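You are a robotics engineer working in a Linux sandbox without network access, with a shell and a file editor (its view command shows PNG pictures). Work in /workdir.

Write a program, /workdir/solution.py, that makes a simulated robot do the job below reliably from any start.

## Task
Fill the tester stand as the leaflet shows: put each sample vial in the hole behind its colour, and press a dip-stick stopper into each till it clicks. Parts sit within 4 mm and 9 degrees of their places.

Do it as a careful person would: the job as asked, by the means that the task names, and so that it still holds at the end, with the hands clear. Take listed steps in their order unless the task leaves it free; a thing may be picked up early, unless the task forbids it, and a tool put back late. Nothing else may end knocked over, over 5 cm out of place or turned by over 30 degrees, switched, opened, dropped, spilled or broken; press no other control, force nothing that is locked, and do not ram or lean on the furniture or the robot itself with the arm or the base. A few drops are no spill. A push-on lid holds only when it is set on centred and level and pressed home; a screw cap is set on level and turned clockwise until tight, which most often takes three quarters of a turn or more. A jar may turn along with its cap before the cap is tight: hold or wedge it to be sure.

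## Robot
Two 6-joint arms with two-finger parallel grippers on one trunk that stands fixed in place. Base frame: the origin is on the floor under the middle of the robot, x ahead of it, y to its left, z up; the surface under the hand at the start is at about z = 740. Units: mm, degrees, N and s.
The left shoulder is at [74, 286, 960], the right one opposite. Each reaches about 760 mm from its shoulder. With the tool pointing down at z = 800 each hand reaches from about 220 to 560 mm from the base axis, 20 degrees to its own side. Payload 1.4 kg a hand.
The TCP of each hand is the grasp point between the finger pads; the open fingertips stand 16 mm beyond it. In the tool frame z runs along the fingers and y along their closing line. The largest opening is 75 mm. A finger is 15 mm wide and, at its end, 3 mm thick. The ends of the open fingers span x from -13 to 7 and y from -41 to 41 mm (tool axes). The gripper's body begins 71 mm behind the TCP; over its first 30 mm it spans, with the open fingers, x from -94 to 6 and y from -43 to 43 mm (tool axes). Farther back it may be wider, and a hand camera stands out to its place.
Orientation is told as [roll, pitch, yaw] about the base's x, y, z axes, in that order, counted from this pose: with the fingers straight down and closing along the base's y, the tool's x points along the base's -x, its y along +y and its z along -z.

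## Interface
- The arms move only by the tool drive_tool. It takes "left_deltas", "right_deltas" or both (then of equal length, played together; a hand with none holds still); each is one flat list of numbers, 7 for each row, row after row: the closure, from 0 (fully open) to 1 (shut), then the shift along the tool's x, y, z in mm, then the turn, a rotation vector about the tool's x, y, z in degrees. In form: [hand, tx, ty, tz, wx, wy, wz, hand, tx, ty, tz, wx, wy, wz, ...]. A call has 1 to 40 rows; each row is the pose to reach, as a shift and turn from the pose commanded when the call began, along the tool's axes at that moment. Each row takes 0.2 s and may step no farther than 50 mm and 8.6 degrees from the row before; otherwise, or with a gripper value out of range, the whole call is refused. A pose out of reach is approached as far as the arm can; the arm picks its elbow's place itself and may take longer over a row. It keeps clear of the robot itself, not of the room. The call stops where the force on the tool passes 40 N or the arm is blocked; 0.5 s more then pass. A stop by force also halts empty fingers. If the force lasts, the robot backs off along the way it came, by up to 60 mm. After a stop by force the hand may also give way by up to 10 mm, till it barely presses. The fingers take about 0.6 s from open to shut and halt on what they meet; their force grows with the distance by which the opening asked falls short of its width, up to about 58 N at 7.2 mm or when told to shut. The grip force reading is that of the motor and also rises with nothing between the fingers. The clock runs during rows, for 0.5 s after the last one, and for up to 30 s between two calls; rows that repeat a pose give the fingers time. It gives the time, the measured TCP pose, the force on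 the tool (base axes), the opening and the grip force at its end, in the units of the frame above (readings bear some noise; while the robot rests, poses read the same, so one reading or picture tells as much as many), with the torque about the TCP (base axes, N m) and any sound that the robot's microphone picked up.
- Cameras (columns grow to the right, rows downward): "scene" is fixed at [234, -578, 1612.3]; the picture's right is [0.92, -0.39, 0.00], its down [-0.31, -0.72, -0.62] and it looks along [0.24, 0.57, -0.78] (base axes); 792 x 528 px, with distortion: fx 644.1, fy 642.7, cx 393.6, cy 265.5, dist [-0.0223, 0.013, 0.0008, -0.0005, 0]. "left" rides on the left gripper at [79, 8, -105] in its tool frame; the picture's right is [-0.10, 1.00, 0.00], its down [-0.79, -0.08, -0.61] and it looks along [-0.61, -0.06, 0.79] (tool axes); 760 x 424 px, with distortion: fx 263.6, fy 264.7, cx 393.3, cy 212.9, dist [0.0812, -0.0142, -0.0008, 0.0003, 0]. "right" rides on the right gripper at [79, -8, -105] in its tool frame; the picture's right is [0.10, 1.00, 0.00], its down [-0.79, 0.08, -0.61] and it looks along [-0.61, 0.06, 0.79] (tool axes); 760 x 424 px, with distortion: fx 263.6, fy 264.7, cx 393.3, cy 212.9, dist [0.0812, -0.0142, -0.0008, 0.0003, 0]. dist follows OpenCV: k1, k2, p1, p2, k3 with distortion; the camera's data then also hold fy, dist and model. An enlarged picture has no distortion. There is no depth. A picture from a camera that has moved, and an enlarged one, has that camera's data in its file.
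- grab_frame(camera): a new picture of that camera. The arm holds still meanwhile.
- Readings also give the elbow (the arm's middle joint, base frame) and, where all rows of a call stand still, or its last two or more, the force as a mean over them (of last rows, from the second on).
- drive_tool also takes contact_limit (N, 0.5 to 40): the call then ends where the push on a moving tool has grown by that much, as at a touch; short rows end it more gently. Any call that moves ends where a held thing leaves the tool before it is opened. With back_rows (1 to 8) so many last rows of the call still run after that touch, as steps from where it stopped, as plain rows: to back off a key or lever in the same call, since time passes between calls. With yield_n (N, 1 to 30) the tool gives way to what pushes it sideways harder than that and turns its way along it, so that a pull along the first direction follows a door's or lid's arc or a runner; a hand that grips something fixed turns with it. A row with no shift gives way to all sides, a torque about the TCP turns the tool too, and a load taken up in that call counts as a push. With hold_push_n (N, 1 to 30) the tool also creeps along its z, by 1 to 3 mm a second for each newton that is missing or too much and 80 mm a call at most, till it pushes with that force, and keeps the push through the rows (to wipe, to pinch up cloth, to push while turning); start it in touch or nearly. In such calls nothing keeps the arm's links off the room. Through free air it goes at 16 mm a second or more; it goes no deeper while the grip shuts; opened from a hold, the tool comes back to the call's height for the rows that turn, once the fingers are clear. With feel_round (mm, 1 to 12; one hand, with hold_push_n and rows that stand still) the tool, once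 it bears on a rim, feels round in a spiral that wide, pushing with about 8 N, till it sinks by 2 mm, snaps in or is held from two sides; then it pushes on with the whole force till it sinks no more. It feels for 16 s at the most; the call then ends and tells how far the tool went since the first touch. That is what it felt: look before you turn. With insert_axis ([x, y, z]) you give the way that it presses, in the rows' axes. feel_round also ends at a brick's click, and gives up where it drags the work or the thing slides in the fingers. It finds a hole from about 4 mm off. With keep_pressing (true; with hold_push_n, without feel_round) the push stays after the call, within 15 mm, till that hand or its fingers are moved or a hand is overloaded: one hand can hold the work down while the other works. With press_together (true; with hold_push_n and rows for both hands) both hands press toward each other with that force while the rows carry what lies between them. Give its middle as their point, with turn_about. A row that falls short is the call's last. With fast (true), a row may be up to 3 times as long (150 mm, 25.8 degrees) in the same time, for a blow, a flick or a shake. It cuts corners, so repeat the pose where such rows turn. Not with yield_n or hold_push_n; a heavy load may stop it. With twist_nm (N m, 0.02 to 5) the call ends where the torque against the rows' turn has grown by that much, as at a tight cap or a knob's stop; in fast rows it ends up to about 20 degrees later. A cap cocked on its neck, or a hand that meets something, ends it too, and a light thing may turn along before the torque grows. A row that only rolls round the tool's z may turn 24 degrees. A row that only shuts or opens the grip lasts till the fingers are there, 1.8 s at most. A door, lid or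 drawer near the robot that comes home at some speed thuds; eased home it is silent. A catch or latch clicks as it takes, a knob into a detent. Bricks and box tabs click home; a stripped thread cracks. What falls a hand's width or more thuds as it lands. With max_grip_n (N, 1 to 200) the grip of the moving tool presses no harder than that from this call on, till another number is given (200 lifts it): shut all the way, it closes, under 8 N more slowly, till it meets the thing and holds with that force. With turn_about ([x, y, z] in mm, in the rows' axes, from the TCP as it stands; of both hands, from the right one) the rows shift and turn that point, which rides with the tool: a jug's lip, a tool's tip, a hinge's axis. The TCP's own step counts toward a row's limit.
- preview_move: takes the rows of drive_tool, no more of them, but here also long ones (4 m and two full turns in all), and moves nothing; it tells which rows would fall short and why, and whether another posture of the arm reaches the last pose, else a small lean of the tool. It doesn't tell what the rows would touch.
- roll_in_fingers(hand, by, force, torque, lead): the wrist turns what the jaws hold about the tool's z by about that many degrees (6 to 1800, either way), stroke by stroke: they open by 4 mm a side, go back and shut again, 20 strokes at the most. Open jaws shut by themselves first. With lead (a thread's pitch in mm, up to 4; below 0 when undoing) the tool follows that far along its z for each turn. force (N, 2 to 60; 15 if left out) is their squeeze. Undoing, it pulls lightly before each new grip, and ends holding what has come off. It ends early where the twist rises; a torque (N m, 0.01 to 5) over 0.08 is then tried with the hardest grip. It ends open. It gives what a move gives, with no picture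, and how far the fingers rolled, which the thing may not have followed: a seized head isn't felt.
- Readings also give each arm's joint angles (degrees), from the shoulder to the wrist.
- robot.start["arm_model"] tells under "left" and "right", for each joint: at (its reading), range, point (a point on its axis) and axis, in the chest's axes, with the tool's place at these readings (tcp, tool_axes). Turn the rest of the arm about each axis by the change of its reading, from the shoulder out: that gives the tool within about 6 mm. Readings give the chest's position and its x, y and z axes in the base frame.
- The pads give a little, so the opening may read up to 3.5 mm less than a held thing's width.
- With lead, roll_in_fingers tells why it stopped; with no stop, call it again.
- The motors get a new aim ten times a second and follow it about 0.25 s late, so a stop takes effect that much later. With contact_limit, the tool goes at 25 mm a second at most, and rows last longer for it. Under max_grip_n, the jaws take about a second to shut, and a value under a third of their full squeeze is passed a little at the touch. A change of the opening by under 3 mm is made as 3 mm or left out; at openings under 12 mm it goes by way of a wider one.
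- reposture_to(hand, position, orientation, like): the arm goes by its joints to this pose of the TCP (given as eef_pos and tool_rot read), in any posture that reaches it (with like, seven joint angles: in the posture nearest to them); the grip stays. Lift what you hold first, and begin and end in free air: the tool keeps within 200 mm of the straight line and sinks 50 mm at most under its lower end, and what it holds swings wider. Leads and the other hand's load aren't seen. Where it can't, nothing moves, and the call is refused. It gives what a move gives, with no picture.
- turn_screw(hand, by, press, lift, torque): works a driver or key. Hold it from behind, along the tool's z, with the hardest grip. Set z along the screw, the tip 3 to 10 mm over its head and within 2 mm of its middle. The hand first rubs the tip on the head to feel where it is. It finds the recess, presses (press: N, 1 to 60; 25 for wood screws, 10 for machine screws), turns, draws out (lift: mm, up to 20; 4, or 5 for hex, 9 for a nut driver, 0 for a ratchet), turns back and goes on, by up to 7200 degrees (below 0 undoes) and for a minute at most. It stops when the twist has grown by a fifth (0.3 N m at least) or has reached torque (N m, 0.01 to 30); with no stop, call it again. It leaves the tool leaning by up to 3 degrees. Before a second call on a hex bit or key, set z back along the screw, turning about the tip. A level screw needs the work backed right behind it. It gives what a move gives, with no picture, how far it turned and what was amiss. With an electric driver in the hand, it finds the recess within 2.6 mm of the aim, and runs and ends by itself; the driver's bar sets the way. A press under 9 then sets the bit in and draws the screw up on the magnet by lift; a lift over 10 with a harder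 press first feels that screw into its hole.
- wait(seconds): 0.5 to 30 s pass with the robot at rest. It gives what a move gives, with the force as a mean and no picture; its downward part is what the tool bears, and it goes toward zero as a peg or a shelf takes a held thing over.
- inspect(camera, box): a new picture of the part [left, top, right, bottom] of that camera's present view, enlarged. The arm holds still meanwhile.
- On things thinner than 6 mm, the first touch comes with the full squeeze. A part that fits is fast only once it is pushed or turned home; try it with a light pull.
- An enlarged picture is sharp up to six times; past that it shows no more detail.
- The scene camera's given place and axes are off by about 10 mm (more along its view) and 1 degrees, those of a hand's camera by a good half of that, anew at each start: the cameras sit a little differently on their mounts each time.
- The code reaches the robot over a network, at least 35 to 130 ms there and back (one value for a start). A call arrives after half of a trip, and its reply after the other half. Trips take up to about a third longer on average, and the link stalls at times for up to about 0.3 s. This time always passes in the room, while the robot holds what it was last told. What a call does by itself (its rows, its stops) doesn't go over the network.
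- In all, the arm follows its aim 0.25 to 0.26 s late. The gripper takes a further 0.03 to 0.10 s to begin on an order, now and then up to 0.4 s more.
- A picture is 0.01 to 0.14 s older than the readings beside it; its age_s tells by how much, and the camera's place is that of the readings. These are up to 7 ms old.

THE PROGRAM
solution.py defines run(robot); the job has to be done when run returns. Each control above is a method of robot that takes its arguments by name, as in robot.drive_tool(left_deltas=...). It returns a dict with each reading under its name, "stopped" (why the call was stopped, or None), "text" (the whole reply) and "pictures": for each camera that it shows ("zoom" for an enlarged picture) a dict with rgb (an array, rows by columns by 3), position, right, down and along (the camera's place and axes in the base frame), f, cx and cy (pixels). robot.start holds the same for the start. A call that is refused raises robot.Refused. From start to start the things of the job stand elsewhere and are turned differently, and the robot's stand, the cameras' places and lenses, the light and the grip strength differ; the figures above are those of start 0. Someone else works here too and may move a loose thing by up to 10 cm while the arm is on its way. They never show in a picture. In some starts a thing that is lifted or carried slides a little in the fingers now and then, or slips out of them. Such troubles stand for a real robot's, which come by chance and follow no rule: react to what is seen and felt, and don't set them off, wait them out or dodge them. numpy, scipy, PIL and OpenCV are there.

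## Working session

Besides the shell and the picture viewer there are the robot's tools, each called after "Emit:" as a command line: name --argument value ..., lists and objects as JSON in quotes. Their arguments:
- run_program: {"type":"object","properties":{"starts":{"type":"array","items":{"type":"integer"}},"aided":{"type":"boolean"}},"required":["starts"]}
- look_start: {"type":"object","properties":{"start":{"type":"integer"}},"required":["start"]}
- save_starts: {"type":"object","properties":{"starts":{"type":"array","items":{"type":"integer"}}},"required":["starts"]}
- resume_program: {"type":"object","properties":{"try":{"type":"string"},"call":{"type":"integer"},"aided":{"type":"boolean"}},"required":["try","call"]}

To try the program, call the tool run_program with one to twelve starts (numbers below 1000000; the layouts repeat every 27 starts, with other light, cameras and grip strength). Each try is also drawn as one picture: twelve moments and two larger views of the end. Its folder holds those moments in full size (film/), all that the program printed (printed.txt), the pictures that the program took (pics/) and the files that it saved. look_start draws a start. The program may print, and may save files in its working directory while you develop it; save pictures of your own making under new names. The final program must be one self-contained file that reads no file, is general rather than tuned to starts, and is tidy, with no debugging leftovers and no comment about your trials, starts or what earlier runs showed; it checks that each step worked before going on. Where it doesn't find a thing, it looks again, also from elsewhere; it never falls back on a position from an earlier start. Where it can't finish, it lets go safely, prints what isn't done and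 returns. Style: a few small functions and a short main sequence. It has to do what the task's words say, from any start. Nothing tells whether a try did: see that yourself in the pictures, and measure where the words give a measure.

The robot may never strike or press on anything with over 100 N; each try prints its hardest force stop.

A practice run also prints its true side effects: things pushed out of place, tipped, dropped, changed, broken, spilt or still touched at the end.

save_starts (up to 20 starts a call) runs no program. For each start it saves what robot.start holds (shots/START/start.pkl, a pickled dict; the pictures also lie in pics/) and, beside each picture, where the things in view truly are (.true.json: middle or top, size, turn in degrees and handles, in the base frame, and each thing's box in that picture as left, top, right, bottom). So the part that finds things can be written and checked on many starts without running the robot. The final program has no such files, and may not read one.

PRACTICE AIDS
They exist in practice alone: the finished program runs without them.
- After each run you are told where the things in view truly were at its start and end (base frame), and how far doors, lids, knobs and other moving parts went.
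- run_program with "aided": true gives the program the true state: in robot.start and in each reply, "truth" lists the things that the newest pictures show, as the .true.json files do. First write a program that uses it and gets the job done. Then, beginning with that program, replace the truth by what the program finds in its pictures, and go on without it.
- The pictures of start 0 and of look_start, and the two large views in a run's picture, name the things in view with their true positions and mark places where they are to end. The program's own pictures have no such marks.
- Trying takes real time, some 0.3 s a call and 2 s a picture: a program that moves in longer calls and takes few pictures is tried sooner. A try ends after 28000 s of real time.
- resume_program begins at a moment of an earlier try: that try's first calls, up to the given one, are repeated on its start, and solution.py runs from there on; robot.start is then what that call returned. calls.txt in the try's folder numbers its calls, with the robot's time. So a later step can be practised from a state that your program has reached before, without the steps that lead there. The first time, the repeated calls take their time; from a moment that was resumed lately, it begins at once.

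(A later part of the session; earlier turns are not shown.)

```bash
cd /workdir && cat src/a_base.py src/c_arm.py
```

```text
"""Fill the tester stand: each vial behind its colour, then a stopper pressed into each.

Poses are 4 x 4 matrices in mm. The hand cameras measure the stand, the blocks and the
held part against their known shapes, and every move is made relative to that.
"""
from contextlib import contextmanager, suppress
from dataclasses import dataclass
from functools import cached_property
from types import SimpleNamespace

import cv2
import numpy as np
from numpy.linalg import inv, norm
from scipy.ndimage import gaussian_filter1d
from scipy.optimize import least_squares, linear_sum_assignment
from scipy.spatial.transform import Rotation

TABLE = 740.0
COLOURS = ("pink", "green", "yellow", "purple", "orange", "blue")
PAINT = {
    "pink": (220, 112, 155), "green": (45, 145, 78), "yellow": (228, 200, 45),
    "purple": (128, 72, 165), "orange": (240, 125, 42), "blue": (48, 110, 195),
    "wood": (175, 135, 85), "marble": (135, 162, 140), "grey": (170, 170, 170),
    "white": (225, 225, 225), "dark": (12, 12, 12),
}
# hue, spread of the hue, least and most saturation
SHADES = {
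    "pink": (336, 16, 0.3, 1), "green": (140, 22, 0.42, 1), "yellow": (51, 9, 0.55, 1),
    "purple": (276, 20, 0.3, 1), "orange": (23, 9, 0.66, 1), "blue": (214, 16, 0.42, 1),
    "wood": (33, 11, 0.3, 0.72), "marble": (135, 40, 0.08, 0.38),
}
RADIUS = 7.0                      # of a vial and of a stopper's head
VIAL_LENGTH = 46.0
BAND = (21.4, 38.5)               # a vial's coloured band, above its foot
HEAD = 11.0                       # height of a stopper's head
STEM = 38.0                       # plug and dip stick below the head
TIP = np.array([6.3, 0.0, 15.7])  # lowest corner of the leaning fingers, tool frame
PINCH = np.array([-1.5, 0, 12])   # where the pads meet a vial that lies on something
STIFFNESS = [8e4] * 4 + [1e4] * 3  # of the joints, N mm per radian
WRIST = np.array([-44.0, 0.0, -240.0])
MOST_LEAN = 44.0                  # beyond it the hand's camera comes too low
STEEPEST = 57                     # the hand's body allows no smaller angle to a vial that lies flat
SIDE = 385.0                      # the hands stay this near the middle, clear of walls
CLEAR = 878.0                     # fingertip height at which a held part passes over everything
AJAR = 30.0                       # opening that fits round one part and between its neighbours
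DOWN = np.diag([-1.0, 1.0, -1.0])
AXES = np.eye(3)
UP = AXES[2]


class Trouble(Exception):
    """A step did not work."""


# ---------------------------------------------------------------- geometry

def frame(place=(0, 0, 0), axes=AXES):
    pose = np.eye(4)
    pose[:3, :3], pose[:3, 3] = axes, place
    return pose


def turn(degrees):
    return cv2.Rodrigues(np.radians(np.asarray(degrees, float)))[0]


def turn_of(axes):
    return Rotation.from_matrix(axes).as_rotvec(degrees=True)


def turn_about(point, degrees):
    axes = turn(degrees)
    return frame(point - axes @ point, axes)


def apply(pose, points):
    return np.asarray(points, float) @ pose[:3, :3].T + pose[:3, 3]


def raised(pose, height):
    return frame(UP * height) @ pose


def heading(vector):
    return np.degrees(np.arctan2(vector[1], vector[0]))


def righting(pose):
    """The turn that sets a pose's z axis upright."""
    axis = np.cross(pose[:3, 2], UP)
    return axis / (norm(axis) + 1e-9) * np.degrees(np.arccos(np.clip(pose[2, 2], -1, 1)))


def lattice(*ticks):
    return np.stack(np.meshgrid(*ticks), -1).reshape(-1, len(ticks))


def gap(start, end):
    """The shift (mm) and the turn (degrees) from one pose to another."""
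    return norm(end[:3, 3] - start[:3, 3]), norm(turn_of(end[:3, :3] @ start[:3, :3].T))


def between(start, end, share):
    axes = turn(share * turn_of(end[:3, :3] @ start[:3, :3].T)) @ start[:3, :3]
    return frame(start[:3, 3] + share * (end[:3, 3] - start[:3, 3]), axes)


# ---------------------------------------------------------------- an arm

def leaning(lean):
    """The hand with its fingertips at the origin, pointing down and by so many degrees along x."""
    return frame(axes=turn([0, -lean, 0]) @ DOWN) @ frame(-TIP)


class Arm:
    """Moves one hand and looks through its camera, with the readings' errors taken out."""

    def __init__(self, robot, side):
        self.robot, self.side, self.reply = robot, side, robot.start
        self.shoulder = np.add(robot.start["arm_model"][side]["point"][0], robot.start["chest position"])
        self.shoulder[2] = robot.start["chest position"][2]
        self.read = self.read_pose()
        self.aim = self.read.copy()
        self.closure = 0.0
        self.held, self.clicked = None, False
        self.trim = np.zeros(3)
        picture = robot.start["pictures"][side]
        self.cast = colour_cast(picture)
        self.mount = inv(self.read) @ camera_pose(picture)
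        self.lens = self.mount.copy()     # the camera, as measured against the fingertips
        self.slant = np.eye(4)            # the true hand in the frame of the one that is read

    def reading(self, name):
        return np.array(self.reply[f"{self.side}_{name}"], float)

    def read_pose(self):
        axes = Rotation.from_euler("xyz", self.reading("tool_rot"), degrees=True).as_matrix()
        return frame(self.reading("eef_pos"), axes @ DOWN)

    @property
    def pose(self):
        return self.read @ self.slant

    @property
    def tip(self):
        return apply(self.pose, TIP)

    def stretch(self, point):
        return norm((point - self.shoulder)[:2])

    def slack(self, pose):
        """How much farther the arm could stretch with the hand at this pose."""
        wrist = apply(pose @ inv(self.slant), WRIST)
        return 498 - np.hypot(self.stretch(wrist) - 20, wrist[2] - self.shoulder[2])

    def spare(self, *points, lean=MOST_LEAN):
        """The reach to spare when working over the farthest of some points."""
        return self.slack(self.over(np.append(max(points, key=self.stretch)[:2], 835), lean))

    def lean_for(self, *points):
        """The least lean of the hand with which it can work over all these points."""
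        return next((lean for lean in range(25, 48) if self.spare(*points, lean=lean) > 0), 48)

    def facing(self, point):
        """An upright pose at a point, its x axis pointing away from the shoulder."""
        return frame(point, turn(UP * heading(point - self.shoulder)))

    def over(self, point, lean):
        """The hand's pose with the fingertips at a point, leaning away from the shoulder."""
        return self.facing(point) @ leaning(lean)

    def drive(self, poses, **options):
        """Send the hand through poses as they are read, a row or more to each."""
        path = []
        for start, end in zip([self.aim] + poses, poses):
            count = 1 + int(max(np.divide(gap(start, end), (45, 8))))
            path += [between(start, end, (k + 1) / count) for k in range(count)]
        while path:
            steps = [inv(self.aim) @ pose for pose in path[:40]]
            rows = [float(x) for step in steps for x in (self.closure, *step[:3, 3], *turn_of(step[:3, :3]))]
            self.reply = self.robot.drive_tool(**{f"{self.side}_deltas": rows}, **options)
            self.read, self.aim, path = self.read_pose(), path[:40][-1], path[40:]
            heard = str(self.reply.get("heard"))
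            self.clicked = "snap" in heard or (self.clicked and "pop" not in heard)
            if self.reply["stopped"] or "out of reach" in self.reply["text"]:
                self.aim, path = self.read, []

    def move(self, goal, pace=28.0):
        """Go straight to a pose, easing in and out; pace is the mean step of a row in mm."""
        tip = apply(goal, TIP)
        for _ in range(15):
            if self.slack(goal) < -3:
                goal = turn_about(tip, -self.facing(tip)[:3, 1]) @ goal
        goal = frame(self.trim) @ goal @ inv(self.slant)
        way, twist = gap(self.aim, goal)
        count = 1 + int(max(way / pace, twist / 5, np.sqrt(way) / 2))
        shares = [s * s * (3 - 2 * s) for s in np.arange(1, count + 1) / count] + [1]
        self.drive([between(self.aim, goal, share) for share in shares])
        if tip[2] > CLEAR - 14 and max(np.divide(gap(self.aim, self.read), (16, 2.5))) > 1:
            self.aim = self.read      # so far off in free air, the robot has taken another aim

    def miss(self, goal, point=TIP):
        """By how much a point that rides with the hand is off its place."""
        return apply(self.pose, point) - apply(goal, point)

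    def ease(self, goal, point=TIP):
        """Go slowly to a pose in free air, and learn what the soft joints fall short by."""
        self.move(goal, 12)
        if self.miss(goal, point)[2] > 7.5:
            raise Trouble("something is in the way")
        self.trim = 0.9 * self.trim - 0.3 * np.clip(self.miss(goal, point), -4, 4)

    def nudge(self, shift):
        """Shift slowly by so much away from the shoulder, to the left and up."""
        self.move(frame(self.facing(self.tip)[:3, :3] @ shift) @ self.pose, 5)

    def rise(self):
        for height in (CLEAR - 38, CLEAR):
            if self.tip[2] < height - 14:
                self.move(raised(self.pose, height - self.tip[2]), 10)

    def park(self):
        self.rise()
        self.move(self.over(self.shoulder + [230, self.shoulder[1] / 5, -10], 5))

    def straining(self, pose, force):
        """The aim at which the soft joints push with a force while the hand is held at a pose."""
        model = self.robot.start["arm_model"][self.side]
        tip, chain, bend = apply(self.read, TIP), frame(self.reply["chest position"]), np.eye(4)
        for point, axis, at, angle, stiffness in zip(model["point"], model["axis"], model["at"],
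                                                     self.reading("joint angles"), STIFFNESS):
            pivot, way = apply(chain, point), chain[:3, :3] @ axis
            bend = bend @ turn_about(pivot, way * np.degrees(way @ np.cross(tip - pivot, force) / stiffness))
            chain = chain @ turn_about(np.array(point), np.multiply(axis, angle - at))
        return pose @ inv(self.read) @ bend @ self.read

    def grip(self, force):
        self.closure = 1.0
        self.drive([self.aim] * 3, max_grip_n=force)

    def release(self, opening=AJAR):
        """Open the fingers where the hand is, and take all strain off the joints."""
        self.closure = 1 - opening / 75
        self.drive([self.read] * 3)

    def look(self, point=None, zoom=1.0):
        """A view of the hand's camera: all of it, or enlarged round a point."""
        if point is None:
            picture = self.robot.grab_frame(camera=self.side)["pictures"][self.side]
        else:
            whole = self.robot.start["pictures"][self.side]
            size = np.array(whole["rgb"].shape[1::-1])
            local = apply(inv(self.pose @ self.lens), point)
            pixel = local[:2] / max(local[2], 1) * whole["f"] + [whole["cx"], whole["cy"]]
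            corner = np.clip(pixel - size / zoom / 2, 0, size - size / zoom)
            box = [int(x) for x in (*corner, *(corner + size / zoom))]
            picture = self.robot.inspect(camera=self.side, box=box)["pictures"]["zoom"]
        self.read = camera_pose(picture) @ inv(self.mount)
        return View(picture, self.cast, self.pose @ self.lens, self.pose, self.reading("width"))

    def look_past(self, point=None, zoom=1.0):
        """A view that leaves out what the held part hides."""
        view = self.look(point, zoom)
        if self.held:
            view.hide(apply(view.hand @ self.held.pose, self.held.hull))
        return view

    def measure_lens(self, views):
        """Find the camera's true place from the open fingertips, which are dark in every view."""
        sight = TIP - self.lens[:3, 3]
        onward = np.cross(AXES[1], sight) / norm(sight[::2])
        ys, steps = np.arange(-65, 65, 0.1), np.arange(-35, 25, 0.1)
        plane = TIP + ys[None, :, None] * AXES[1] + steps[:, None, None] * onward
        greys = [sample(view.hsv[2], view.project(apply(view.hand, plane))) for view in views]
        dark = np.all([(grey < np.mean(np.percentile(grey[grey > 0], [5, 70]))) & (grey > 0) for grey in greys], 0)
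        labels = cv2.connectedComponents(cv2.morphologyEx(np.uint8(dark), cv2.MORPH_OPEN, np.ones((9, 9))))[1]
        tips = []
        for half in (ys < 0, ys > 0):
            rows, columns = np.nonzero(labels == 1 + np.bincount(labels[:120, half].ravel(), minlength=2)[1:].argmax())
            if not len(rows) or not 15 < np.ptp(columns[rows > rows.max() - 15]) < 60:
                return False
            tips.append((ys[columns[rows > rows.max() - 8]].mean(), steps[rows.max()]))
        (y, step), (apart, skew) = np.mean(tips, 0), np.subtract(tips[1], tips[0])
        if abs(skew) > 3 or not 60 < apart < 100:
            return False
        self.lens[:3, 3] = TIP - (sight + y * AXES[1] + step * onward) * (self.reading("width") + 3.2) / apart
        return True

    def level(self, pose, gain=1.0):
        """Learn the hand's slant from a thing that stands level; gives its corrected pose."""
        change = turn_about(self.pose[:3, 3], gain * righting(pose))
        self.slant = inv(self.read) @ change @ self.pose
        return change @ pose
```

```bash
cd /workdir && sed -n 1,420p src/d_main.py
```

```text
# ---------------------------------------------------------------- finding things

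def seat(thing, index, height=0.0):
    return apply(thing.pose, thing.seats[index] + UP * height)


def match(thing, view, pose, tilt=1.0):
    """Fit a thing from a rough guess; gives its pose and the share of its edges that bear it out."""
    if isinstance(thing, Block) and thing.pose is not None and pose[:3, 0] @ thing.pose[:3, 0] < 0:
        pose = pose @ frame(axes=turn(UP * 180))
    for _ in range(3):
        if isinstance(thing, Block):
            thing.take_stock(view, pose)
        pose, quality = fit(view, pose, thing.edges, (30, 30, 15, tilt, tilt, 10))
    return pose, quality


def guesses(thing, view):
    """Where on the table a thing may be, the likeliest pose first."""
    poses = search(view, thing.marks(), [400, 0, TABLE], 400, range(0, 360, 5))
    fits = [match(thing, view, pose) for pose in poses]
    return [pose for pose, quality in sorted(fits, key=lambda found: -found[1])]


def lookouts(arm):
    """Take the hand from one high place to the next, and give the view from each."""
    arm.rise()
    for out, inward, lean in ((310, 30, 28), (240, 35, 10), (330, 52, 30), (330, 5, 28), (430, 30, 28), (220, 0, 5)):
        place = arm.shoulder + turn(-UP * inward * np.sign(arm.shoulder[1])) @ [out, 0, 0]
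        arm.move(arm.over(place, lean))
        yield arm.look_past()


def find(arm, thing, tilt=1.0):
    for view in lookouts(arm):
        for guess in guesses(thing, view)[:3]:
            pose, quality = match(thing, arm.look_past(apply(guess, UP * 20), 2.8), guess, tilt)
            note('  find', arm.side, thing.name, round(quality, 2), pose[:3, 3], (pose - guess)[:3, 3], righting(pose), round(heading(pose[:3, 0]), 1))
            if quality > 0.78:
                thing.pose = arm.level(pose)
                return
    raise Trouble(f"the {thing.name} was not found")


def track(thing, view):
    """Fit a thing that should be about where it was; other guesses are tried till one fits well."""
    def starts():
        yield thing.pose
        for share in (0, -0.07, 0.07):
            yield frame(share * (view.camera - thing.pose)[:3, 3]) @ fits[0][0]
        for guess in search(view, thing.marks(), thing.pose[:3, 3], 54, [heading(thing.pose[:3, 0])]):
            yield guess
            yield fits[-1][0]

    fits = []
    for start in starts():
        fits.append(fit(view, start, thing.edges, (20, 20, 15, 0.7, 0.7, 3)))
        if fits[-1][1] > 0.87:
            break
    return max(fits, key=lambda found: found[1])


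def follow(arm, thing, index):
    """Measure a thing anew round one of its seats; gives the view."""
    view = arm.look_past(apply(thing.pose, [*thing.seats[index][:2] * 0.7, thing.size[2]]), 1.8)
    pose, quality = track(thing, view)
    note('  fit', arm.side, thing.name, round(quality, 2), pose[:3, 3], (pose - thing.pose)[:3, 3], righting(pose), round(heading(pose[:3, 0]), 1), 'tip', arm.tip)
    shift, twist = gap(pose, thing.pose)
    if quality < 0.62 or twist > 15 or (shift > 20 and arm.tip[2] < CLEAR - 14):
        find(arm, thing)
        raise Trouble(f"the {thing.name} was not where it had been")
    thing.pose = arm.level(pose)
    view.camera = arm.pose @ arm.lens
    return view


def find_leaning(arm, block):
    """Look from three sides for a stopper that leans by its block, and give it a seat there."""
    def head(eye):
        return head_edges(np.zeros(3), eye) + arc(UP * HEAD, RADIUS, eye, -1, np.zeros(4))

    views, found = [], []
    for side in (-80, 0, 80):
        arm.move(arm.over(apply(arm.facing(block.pose[:3, 3]), [-100, side, 150]), 30))
        views.append(arm.look(apply(block.pose, UP * 35), 2.3))
        block.pose = arm.level(pose := track(block, views[-1])[0])
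        views[-1].camera = inv(pose) @ views[-1].camera
    shifts = lattice(*[np.arange(-12, 12, 1.2)] * 3)
    for middle in lattice(range(-84, 85, 24), range(-60, 61, 24), [block.size[2] - 6]):
        scores = np.min([sweep(view, frame(middle), head, shifts) for view in views], 0)
        scores *= np.any(abs(middle + shifts)[:, :2] > np.array(block.size[:2]) / 2, 1)
        found.append((scores.max(), middle + shifts[scores.argmax()]))
    note('EVENT leaning', sorted(found, key=lambda one: -one[0])[:5])
    score, place = max(found, key=lambda one: one[0])
    if score > 0.55:
        block.parts[len(block.seats)] = "white"
        block.seats.append(place)
    return score > 0.55


def calibrate(arm, stand):
    """Measure the camera against the fingertips, then the hand's slant against the stand."""
    views = []
    for y, lean in ((340, 55), (270, 60), (200, 60), (130, 50), (240, 20), (340, 10), (120, 10)):
        arm.move(arm.over(np.array([330 + 2 * lean, np.sign(arm.shoulder[1]) * y, 930.0 + 2 * lean]), lean))
        views.append(arm.look(arm.tip, 2.6))
        if len(views) >= 3 and arm.measure_lens(views):
            note('lens', arm.lens[:3, 3])
            return find(arm, stand, tilt=4)
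    raise Trouble(f"the {arm.side} camera does not show its fingertips")


# ---------------------------------------------------------------- handling one part

def check_hold(arm):
    if arm.reading("width") < 9:
        arm.held = None
        raise Trouble("the part is not in the fingers")


def close_up(arm):
    check_hold(arm)
    return arm.look(arm.tip - UP * 13, 3.3)


def check_slip(arm):
    """See whether the held part has shifted; a shift has to show against other backgrounds too."""
    def apart(one, other):
        return norm(apply(one, UP * arm.held.end) - apply(other, UP * arm.held.end))

    poses, start = [arm.held.measure(close_up(arm))], arm.pose
    note('  held', (inv(arm.held.pose) @ poses[0])[:3, 3], turn_of((inv(arm.held.pose) @ poses[0])[:3, :3]), truth('sample' if arm.held.name == 'vial' else 'dip', arm.tip), arm.reading('width'))
    if apart(poses[0], arm.held.pose) > arm.held.doubt:
        for shift in ((-70, 35, 10), (-100, 0, 20), (-70, -35, 10), (-25, 0, 5)):
            arm.move(frame(arm.facing(arm.tip)[:3, :3] @ shift) @ start)
            poses.append(arm.held.measure(close_up(arm)))
        note('EVENT slip', [np.r_[(inv(arm.held.pose) @ p)[2, 3], turn_of((inv(arm.held.pose) @ p)[:3, :3])[1]] for p in poses])
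        arm.held.pose = min(poses, key=lambda pose: sum(apart(pose, other) for other in poses))
    else:
        arm.held.pose = between(arm.held.pose, poses[0], arm.held.trust)


def hover(arm, thing, index, goal, above, allowed):
    """Go to a height over the pose that goal() gives, and look again till the miss is small."""
    point = apply(arm.held.pose, UP * max(arm.held.end, -above)) if arm.held else TIP
    for _ in range(5):
        arm.ease(raised(goal(), above), point)
        follow(arm, thing, index)
        miss = arm.miss(raised(goal(), above), point)
        note('    miss', above, miss @ arm.facing(arm.tip)[:3, :3], arm.trim)
        if norm(miss[:2] if above else miss) < allowed:
            return
    if norm(miss[:2] if above else miss) > 2 * allowed:
        raise Trouble(f"the hand did not get to its place over the {thing.name}")


def descend(arm, thing, index, goal, steps):
    """Look at a seat from a little way off, then come down over it by steps."""
    arm.rise()
    tip = apply(goal(), TIP)
    arm.move(frame(UP * (CLEAR - tip[2]) - 70 * arm.facing(tip)[:3, 0]) @ goal())
    if arm.held:
        check_slip(arm)
    follow(arm, thing, index)
    if arm.slack(goal()) < -20:
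        raise Trouble(f"the {thing.name} is out of reach")
    for step in steps:
        hover(arm, thing, index, goal, *step)


def reach_down(arm, thing, index, height, lean, opening, swing=0.0):
    """Bring the fingertips to a height over a seat; gives the seat's pose in the hand."""
    def place():
        return arm.facing(seat(thing, index)) @ frame(axes=turn(UP * swing))

    arm.rise()
    arm.closure = 1 - opening / 75
    descend(arm, thing, index, lambda: place() @ frame([-2, 0, height]) @ leaning(lean),
            ((36, 9), (20, 4), (8, 4), (0, 2) if opening else (1, 3)))
    return inv(arm.pose) @ place()


def take(arm, block, index, lean):
    """Grip a part. One that only leans is easily upset: it is snatched, with the hand clear of the block."""
    swing, squeeze = 0, 25
    if index >= len(block.holes):
        swing, squeeze = heading(apply(inv(arm.facing(seat(block, index))), block.pose[:3, 3])), 200
        lean = max(lean, 32)
    pose = reach_down(arm, block, index, block.kind.grasp, lean, AJAR, np.clip(swing, -30, 30))
    arm.grip(squeeze)
    note('grasp', pose[:3, 3], apply(inv(pose), TIP))
    pose[1, 3] = 0
    del block.seats[len(block.holes):]
    arm.held, arm.clicked = block.kind(block.parts.pop(index), pose), False
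    arm.nudge([3, 0, 14])         # the wrist lags as it rises, and would drag the block along
    check_hold(arm)


def lower(arm, thing, index, bias):
    """Lower the held part, upright, onto a seat, aiming a little beside it by a bias."""
    def goal():
        return arm.facing(seat(thing, index, height)) @ frame([*bias, 0]) @ inv(part.pose)

    part = arm.held
    height = part.seat if isinstance(thing, Stand) else 0
    descend(arm, thing, index, goal, part.steps)
    arm.move(frame(-arm.facing(arm.tip)[:3, 0] - 2.5 * UP) @ goal(), 4)
    miss = arm.miss(goal())
    note('    in', miss @ arm.facing(arm.tip)[:3, :3], arm.reading('force'), 'slack', arm.slack(goal()))
    check_hold(arm)
    if not arm.clicked and (norm(miss[:2]) > 6 or miss[2] > part.proud):
        raise Trouble(f"the {part.name} did not go in")


def press(arm):
    """Press the held stopper straight down, harder each time, till it has clicked and stays in."""
    start = arm.aim
    for force in (23, 27, 31):
        arm.grip(200)
        rest = arm.read
        pushes = np.interp(range(21), (0, 9, 10, 20), (2, force, force, 3))
        arm.drive([arm.straining(arm.read, -UP * push) for push in pushes])
        note('    press' if force == 23 else 'EVENT press', force, arm.read[:3, 3] - rest[:3, 3], arm.reading('force'))
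        if arm.clicked:
            arm.release()
            note('    opened', arm.read[:3, 3] - rest[:3, 3])
        if arm.clicked:
            return
        arm.drive([raised(start, 3)] * 2)
    raise Trouble("the stopper did not click")


def let_go(arm):
    if arm.reading("width") < AJAR - 3:
        arm.release()
    arm.held = None
    arm.rise()


def deliver(arm, thing, index):
    """Seat the held part and let go of it; after a miss, look and aim anew."""
    for bias in ((-0.5, 0), (0.8, 0), (-1.7, 0), (-0.5, 1), (-0.5, -1)):
        try:
            lower(arm, thing, index, bias)
            if isinstance(thing, Stand) and isinstance(arm.held, Stopper):
                press(arm)
            return let_go(arm)
        except Trouble as trouble:
            note('TROUBLE', trouble)
            reason = trouble
            if not arm.held:
                break
    raise reason


def empty_hand(arm, block):
    """Return a held part to its block or, failing that, set it down on the table."""
    if arm.held:
        free, colour = set(range(len(block.holes))) - set(block.parts), arm.held.colour
        index = min(free, key=lambda hole: abs(arm.stretch(seat(block, hole)) - 400))
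        with suppress(Trouble):
            deliver(arm, block, index)
            block.parts[index] = colour
    if arm.held:
        arm.park()
        arm.move(raised(arm.pose, TABLE + 8 - apply(arm.pose @ arm.held.pose, UP * arm.held.end)[2]), 8)
        let_go(arm)


def sees_vial(arm, thing, index, colour):
    """Whether the vial of a colour stands in a hole, all the way down."""
    arm.rise()
    for side in (0, 50, -50):
        if side:
            arm.move(arm.over(apply(arm.facing(seat(thing, index)), [-70, side, 135]), 30))
        with suppress(Trouble):
            view, place = follow(arm, thing, index), frame(seat(thing, index))
            pose, quality = fit(view, place, band(colour), (1, 1, 5, 1, 1, 1))
            note('  vial' if not side else 'EVENT vial', index, round(quality, 2), (pose - place)[:3, 3])
            if quality > 0.4 and gap(place, pose)[0] < 5:
                return True
    return False


# ---------------------------------------------------------------- a vial that has fallen

def spots(view, colour, middle, reach):
    """The places, level with a middle, that show a patch of a colour the size of a band."""
    marks = [(*point, colour, weight) for radius, weight in ((4, 1), (20, -0.7)) for point in ring(radius, 0)]
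    return [pose[:3, 3] for pose in search(view, marks, middle, reach, [0])]


def sight_vial(view, colour, place, attitudes, *starts):
    """Fit a vial whose band is near a place; its glass tells which way round it lies."""
    fits, place = [], spots(view, colour, place, 40)[0]
    for pose in [frame(place, axes) @ frame(-UP * np.mean(BAND)) for axes in attitudes] + list(starts):
        for _ in range(2):
            pose, quality = fit(view, pose, band(colour), (15, 15, 15, 30, 30, 0.1), axes=pose[:3, :3])
        fits.append((pose, quality))
    shifts = lattice(*[(-0.6, 0, 0.6)] * 3)
    return max(fits, key=lambda found: found[1] + sweep(view, found[0], glass, shifts).max())


def patches(arm, colour, middle, stand):
    """The patches of a colour that lie within reach, but for its label on the stand."""
    for view in lookouts(arm):
        label = apply(track(stand, view)[0], stand.labels[COLOURS.index(colour)])
        for place in spots(view, colour, middle, 300):
            shown = sample(view.mask(colour), view.project(place + ring(4, 0))).mean()
            if shown > 0.2 and norm(place - label) > 20 and place[1] < SIDE and arm.spare(place, lean=36) > 0:
                yield place


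def find_vial(arm, colour, middle, stand):
    """Look from three sides at one patch after another; gives the pose that most views agree on."""
    attitudes = [turn(UP * yaw) @ turn([0, tilt, 0]) for tilt, yaw in lattice((20, 55, 90, 125), range(0, 360, 45))]
    for place in patches(arm, colour, middle, stand):
        fits = []
        for shift in ((-130, 0, 120), (-60, -110, 120), (-40, 0, 120)):
            arm.move(arm.over(apply(arm.facing(place), shift), arm.lean_for(place) - 15))
            fits.append(sight_vial(arm.look(place, 3.5), colour, place, attitudes))
            note('  loose', colour, round(fits[-1][1], 2), place, apply(fits[-1][0], UP * 23), fits[-1][0][:3, 2], truth(colour + ' sample'))
        fits = [(pose, quality) for pose, quality in fits if quality > 0.85]
        if fits:
            return max(fits, key=lambda one: one[1] + sum(one[0][:3, 2] @ pose[:3, 2] for pose, _ in fits))[0]
    raise Trouble(f"the {colour} vial was not found")


def holding(angle):
    """The hand in the frame of a vial, its fingers at an angle to it."""
    return frame(UP * 37, turn([0, -angle, 0]) @ DOWN) @ frame(-PINCH)


def choose_hold(arm, vial):
    """The vial's pose, spun, and the angle to take it at: if it can be, one that lets it be stood up."""
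    options = []
    for angle, spin in lattice((*range(-115, -45, 5), *range(15, 130, 5)), range(0, 360, 5)):
        pose = vial @ frame(axes=turn(UP * spin))
        hand = pose @ holding(angle)
        _, closing, fingers, _ = (inv(arm.facing(vial[:3, 3])) @ hand)[:3].T
        swing, roll = abs(heading(np.cross(closing, UP))), abs(np.degrees(np.arcsin(closing[2])))
        lean = heading([-fingers[2], fingers @ np.cross(closing, UP)])
        room = arm.slack(raised(hand, 40)) > 0 and apply(hand, [WRIST, arm.lens[:3, 3]])[:, 1].max() < SIDE
        if room and swing < 100 and roll < 25 and -20 < lean < MOST_LEAN:
            cost = abs(angle - 30) / 2 if 0 < angle <= STEEPEST else 100
            options.append((cost + 0.2 * swing + roll + 0.3 * abs(lean - 10), pose, angle))
    if not options:
        raise Trouble("the fallen vial is out of reach")
    return min(options, key=lambda option: option[0])[1:]


def pick_up(arm, colour, pose, angle):
    """Come down on a loose vial by steps, looking at it after each, and lift it."""
    arm.closure = 1 - AJAR / 75
    note('EVENT pick', colour, angle, truth(colour + ' sample'))
    arm.ease(raised(pose @ holding(angle), 125))
    for above in (75, 45, 25, 12, 4, 0, 0):
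        arm.ease(raised(pose @ holding(angle), above))
        middle = apply(pose, UP * np.mean(BAND))
        seen, quality = sight_vial(arm.look(middle, 3), colour, middle, [pose[:3, :3]], pose)
        note('    miss', above, round(quality, 2), arm.miss(raised(seen @ holding(angle), above)), gap(arm.pose, seen @ holding(angle))[1], arm.trim, arm.reading('joint angles'))
        if quality < 0.5 or gap(pose, seen)[1] > 15:
            raise Trouble(f"the {colour} vial was lost from sight")
        pose = seen
    arm.grip(25)
    arm.held = Vial(colour, inv(holding(angle)))
    arm.nudge([3, 0, 14])
    arm.park()
    check_hold(arm)


def lay_down(arm, angle):
    """Lay the held vial along the near edge of the table, where the hand can lean over its mouth."""
    pose = frame([*(arm.shoulder[:2] + [200, -40]), TABLE + RADIUS], np.c_[-UP, AXES[0], -AXES[1]])
    goal = pose @ frame(axes=turn(UP * 180 * (angle < 0))) @ holding(angle)
    for above in (130, 60, 25):
        arm.ease(raised(goal, above))
    for above in range(14, -17, -3):
        arm.move(raised(goal, above), 12)
        note('    lay', above, arm.miss(raised(goal, above)), arm.reading('force'), truth(arm.held.colour + ' sample'))
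        if arm.miss(raised(goal, above))[2] > 4:
            break
    let_go(arm)
    arm.park()
    return pose


def restore(arm, block, colour, stand):
    """Stand a fallen vial in its block again; one that lay flat takes a second, steeper hold."""
    pose, angle = choose_hold(arm, find_vial(arm, colour, apply(block.pose, UP * 25), stand))
    pick_up(arm, colour, pose, angle)
    if not 0 < angle <= STEEPEST:
        pick_up(arm, colour, lay_down(arm, angle), STEEPEST)
    block.parts = {index: shade for index, shade in block.parts.items() if shade != colour}
    empty_hand(arm, block)


# ---------------------------------------------------------------- bringing the stand within reach

def touches(thing, pose, other, room=10):
    boxes = [(tuple(p[:2, 3]), (t.size[0] + room, t.size[1] + room), heading(p[:3, 0]))
             for t, p in ((thing, pose), (other, other.pose))]
    return cv2.rotatedRectangleIntersection(*boxes)[0] != cv2.INTERSECT_NONE


def towed(pose, handle, way):
    """Where the stand slides to when a point of it is drawn a short way."""
    lever = handle - pose[:3, 3]
    return frame(way) @ turn_about(handle, UP * np.degrees(np.cross(lever, way)[2] / (60 ** 2 + lever @ lever))) @ pose


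def plan_tow(bench, good):
    """The shortest straight pull on one hole that gives the stand a good pose, clear of the blocks."""
    stand = bench.stand
    tows = [(arm, hole, turn(UP * angle)[:, 0], stand.pose) for hole in (2, 3, 1, 4, 0, 5) for arm in bench.arms
            for angle in range(0, 360, 10) if arm.spare(seat(stand, hole)) > 20]
    for length in range(5, 250, 5):
        tows = [(arm, hole, way, towed(pose, apply(pose, stand.seats[hole]), 5 * way)) for arm, hole, way, pose in tows]
        tows = [(arm, hole, way, pose) for arm, hole, way, pose in tows
                if arm.spare(apply(pose, stand.seats[hole])) > 20 and gap(stand.pose, pose)[1] < 15
```

```bash
cd /workdir && sed -n 420,560p src/d_main.py; cat src/dbg.py; cat tmp/sum.py
```

```text
                if arm.spare(apply(pose, stand.seats[hole])) > 20 and gap(stand.pose, pose)[1] < 15
                and not any(touches(stand, pose, block) for block in bench.blocks)]
        for arm, hole, way, pose in tows:
            if good(pose):
                return arm, hole, way, length
    raise Trouble("the stand is out of reach and cannot be drawn nearer")


def tow(bench, good):
    """Slide the stand by the fingertips in an empty hole, or by a vial that stands in one."""
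    stand, (arm, hole, way, length) = bench.stand, plan_tow(bench, good)
    note('TOW', arm.side, hole, way, length)
    call_on(bench, arm)
    lean = arm.lean_for(seat(stand, hole), seat(stand, hole) + way * length)
    height, opening = (Vial.grasp, AJAR) if hole in stand.filled else (12, 0)
    reach_down(arm, stand, hole, height, lean, opening)
    arm.grip(25)
    steps = [(0, 1), (0, 2)] + [(gone, 3) for gone in range(0, length + 6, 5)] + [(length, 2), (length, 1)]
    arm.drive([arm.straining(frame(way * gone) @ arm.read, (5 * way - 4 * UP) * k / 3) for gone, k in steps])
    arm.release(opening)
    find(arm, stand)


# ---------------------------------------------------------------- the job

def call_on(bench, arm):
    """Get the other arm out of this one's way."""
    if bench.arm is not arm:
        bench.arm.park()
        bench.arm = arm


def survey(bench):
    """Measure each hand against the stand, and find the block on its side."""
    for arm, block in reversed(list(zip(bench.arms, bench.blocks))):
        call_on(bench, arm)
        calibrate(arm, bench.stand)
        find(arm, block)


def choose(bench, block, shade, target):
    """The reach to spare, the arm and the seat in the block that make the easiest way to a target."""
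    seats = [index for index in block.parts if block.parts[index] == shade]
    if not seats:
        raise Trouble(f"no {shade} {block.kind.name} was found")
    options = [(arm.spare(seat(block, index), target), arm, index)
               for arm in bench.arms for index in [k for k in seats if k >= len(block.holes)] or seats]
    return max(options, key=lambda option: (min(option[0], 10), option[1].spare(seat(block, option[2]))))


def fetch(bench, block, shade, hole):
    """Pick up the part for a hole, having drawn the stand nearer if no hand reaches both."""
    def spare(pose):
        return choose(bench, block, shade, apply(pose, stand.seats[hole]))[0]

    stand = bench.stand
    if spare(stand.pose) < 0:
        with suppress(Trouble):
            tow(bench, lambda pose: spare(pose) > 15)
    if spare(stand.pose) < -10:
        raise Trouble("the hole is out of reach")
    _, arm, index = choose(bench, block, shade, seat(stand, hole))
    call_on(bench, arm)
    note('TAKE', arm.side, shade, index, hole, arm.lean_for(seat(block, index), seat(stand, hole)), block.parts)
    take(arm, block, index, arm.lean_for(seat(block, index), seat(stand, hole)))


@contextmanager
def attempt(bench, block, hole):
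    """Tell of a step that did not work, and leave the hand empty for the next one."""
    bench.arm.clicked = False
    try:
        yield
    except Trouble as trouble:
        print(f"The {block.kind.name} for {COLOURS[hole]} is not in yet: {trouble}.")
        note('TROUBLE fill', trouble)
        empty_hand(bench.arm, block)


def fill(bench, block, shade, hole):
    """Put one part in its place; after a mishap, take stock of its block and begin anew."""
    for again in range(5):
        with attempt(bench, block, hole):
            if again:
                find(bench.arm, block)
            fetch(bench, block, shade, hole)
            deliver(bench.arm, bench.stand, hole)
        if bench.arm.clicked if block.kind is Stopper else sees_vial(bench.arm, bench.stand, hole, shade):
            bench.stand.filled.add(hole)
            return block.shades.remove(shade)
        if block.kind is Vial and shade not in block.parts.values():
            return


def place_vials(bench):
    """The far holes come first; a vial that has fallen waits till the others are out of the way."""
    arm, block = bench.arms[0], bench.blocks[0]
    for hole in sorted(range(6), key=lambda hole: -arm.stretch(seat(bench.stand, hole))):
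        fill(bench, block, COLOURS[hole], hole)
    for hole, colour in 4 * list(enumerate(COLOURS)):
        if colour in block.shades:
            with attempt(bench, block, hole):
                call_on(bench, arm)
                restore(arm, block, colour, bench.stand)
                fill(bench, block, colour, hole)


def place_stoppers(bench):
    """The far vials come first, but a leaning stopper, which sits askew in the hand, goes to the nearest."""
    arm, block = bench.arms[1], bench.blocks[1]
    call_on(bench, arm)
    find(arm, block)
    askew = len(block.parts) < len(block.shades) and find_leaning(arm, block)
    for hole in sorted(bench.stand.filled, key=lambda hole: arm.stretch(seat(bench.stand, hole)), reverse=not askew):
        fill(bench, block, "white", hole)


def run(robot):
    arms = Arm(robot, "left"), Arm(robot, "right")
    blocks = Block(Vial, 16, 5, 8.4, COLOURS), Block(Stopper, 46, 46, 6.1, ["white"] * 6)
    bench = SimpleNamespace(arms=arms, arm=arms[0], stand=Stand(), blocks=blocks)
    try:
        survey(bench)
        place_vials(bench)
        place_stoppers(bench)
    except (Trouble, robot.Refused) as trouble:
        print(f"Stopped: {trouble}.")
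    for arm in arms:
        arm.park()
    for block in blocks:
        if block.shades:
            print(f"Not done: these {block.kind.name}s are not in place: {', '.join(block.shades)}.")

# ---- development logging
import pickle as _pk
np.set_printoptions(precision=1, suppress=True, linewidth=200)
_LOG = []
_HELD = []
_N = [0]
_T = [None]
def note(*a):
    with open('log.txt', 'a') as f: print(f'[{_N[0]}]', *a, file=f)
class _Spy:
    def __init__(s, r): s._r = r; s.start = r.start; s.Refused = r.Refused
    def __getattr__(s, k):
        def f(**kw):
            _N[0] += 1
            r = getattr(s._r, k)(**kw)
            if r.get('truth'): _T[0] = r['truth']
            _LOG.append((_N[0], k, kw, {a: b for a, b in r.items() if a != 'pictures'}))
            extra = {a: b for a, b in r.items() if k == 'drive_tool' and b and not a.startswith(('left', 'right', 'chest', 'stops', 'stopped in', 'hardest')) and a not in ('text', 'clock', 'truth', 'pictures')}
            if extra: note('   !!', extra)
            return r
        return f
_vi = View.__init__
_VIEWS = {}
def _vinit(self, picture, cast, camera, hand, opening):
    _vi(self, picture, cast, camera, hand, opening)
    self.n = _N[0]
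    _VIEWS[_N[0]] = ({k: v for k, v in picture.items() if k != 'rgb'}, cast, camera, hand, opening)
View.__init__ = _vinit
_run = run
def run(robot):
    try: _run(_Spy(robot))
    except Exception as e:
        import traceback
        note('EVENT CRASH', repr(e)); note(traceback.format_exc()); print('CRASH', repr(e)[:80])
    finally: _pk.dump(_HELD, open('held.pkl', 'wb')); _pk.dump((_LOG, _VIEWS), open('log.pkl', 'wb'))
def truth(key, near=None):
    T = [t for t in (_T[0] or []) if key in t['name']]
    if near is not None: T = sorted(T, key=lambda t: norm(np.array(t['centre']) - near))[:1]
    return [(t['centre'], t['tilt']) for t in T]
import sys,glob,re,collections
for d in sorted(glob.glob(f'/workdir/runs/{sys.argv[1]}_*'),key=lambda d:int(d.split('start')[-1])):
    L=open(d+'/log.txt').read().split('\n')
    ev=[re.sub(r'\s+',' ',l)[:110] for l in L if re.search('TROUBLE|TOW|NO CLICK|!!|EVENT',l) and not re.search(r'EVENT vial . 0.0 |EVENT slip|not in the fingers',l) and l.split('!!')[-1].strip()!="{'heard': 'snap'}"]
    print(d.split('/')[-1],'snaps',sum('snap' in l for l in L),'arms',''.join(l.split()[2][0] for l in L if 'TAKE' in l))
    for e in ev[:int(sys.argv[2]) if len(sys.argv)>2 else 8]: print('    ',e)
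```

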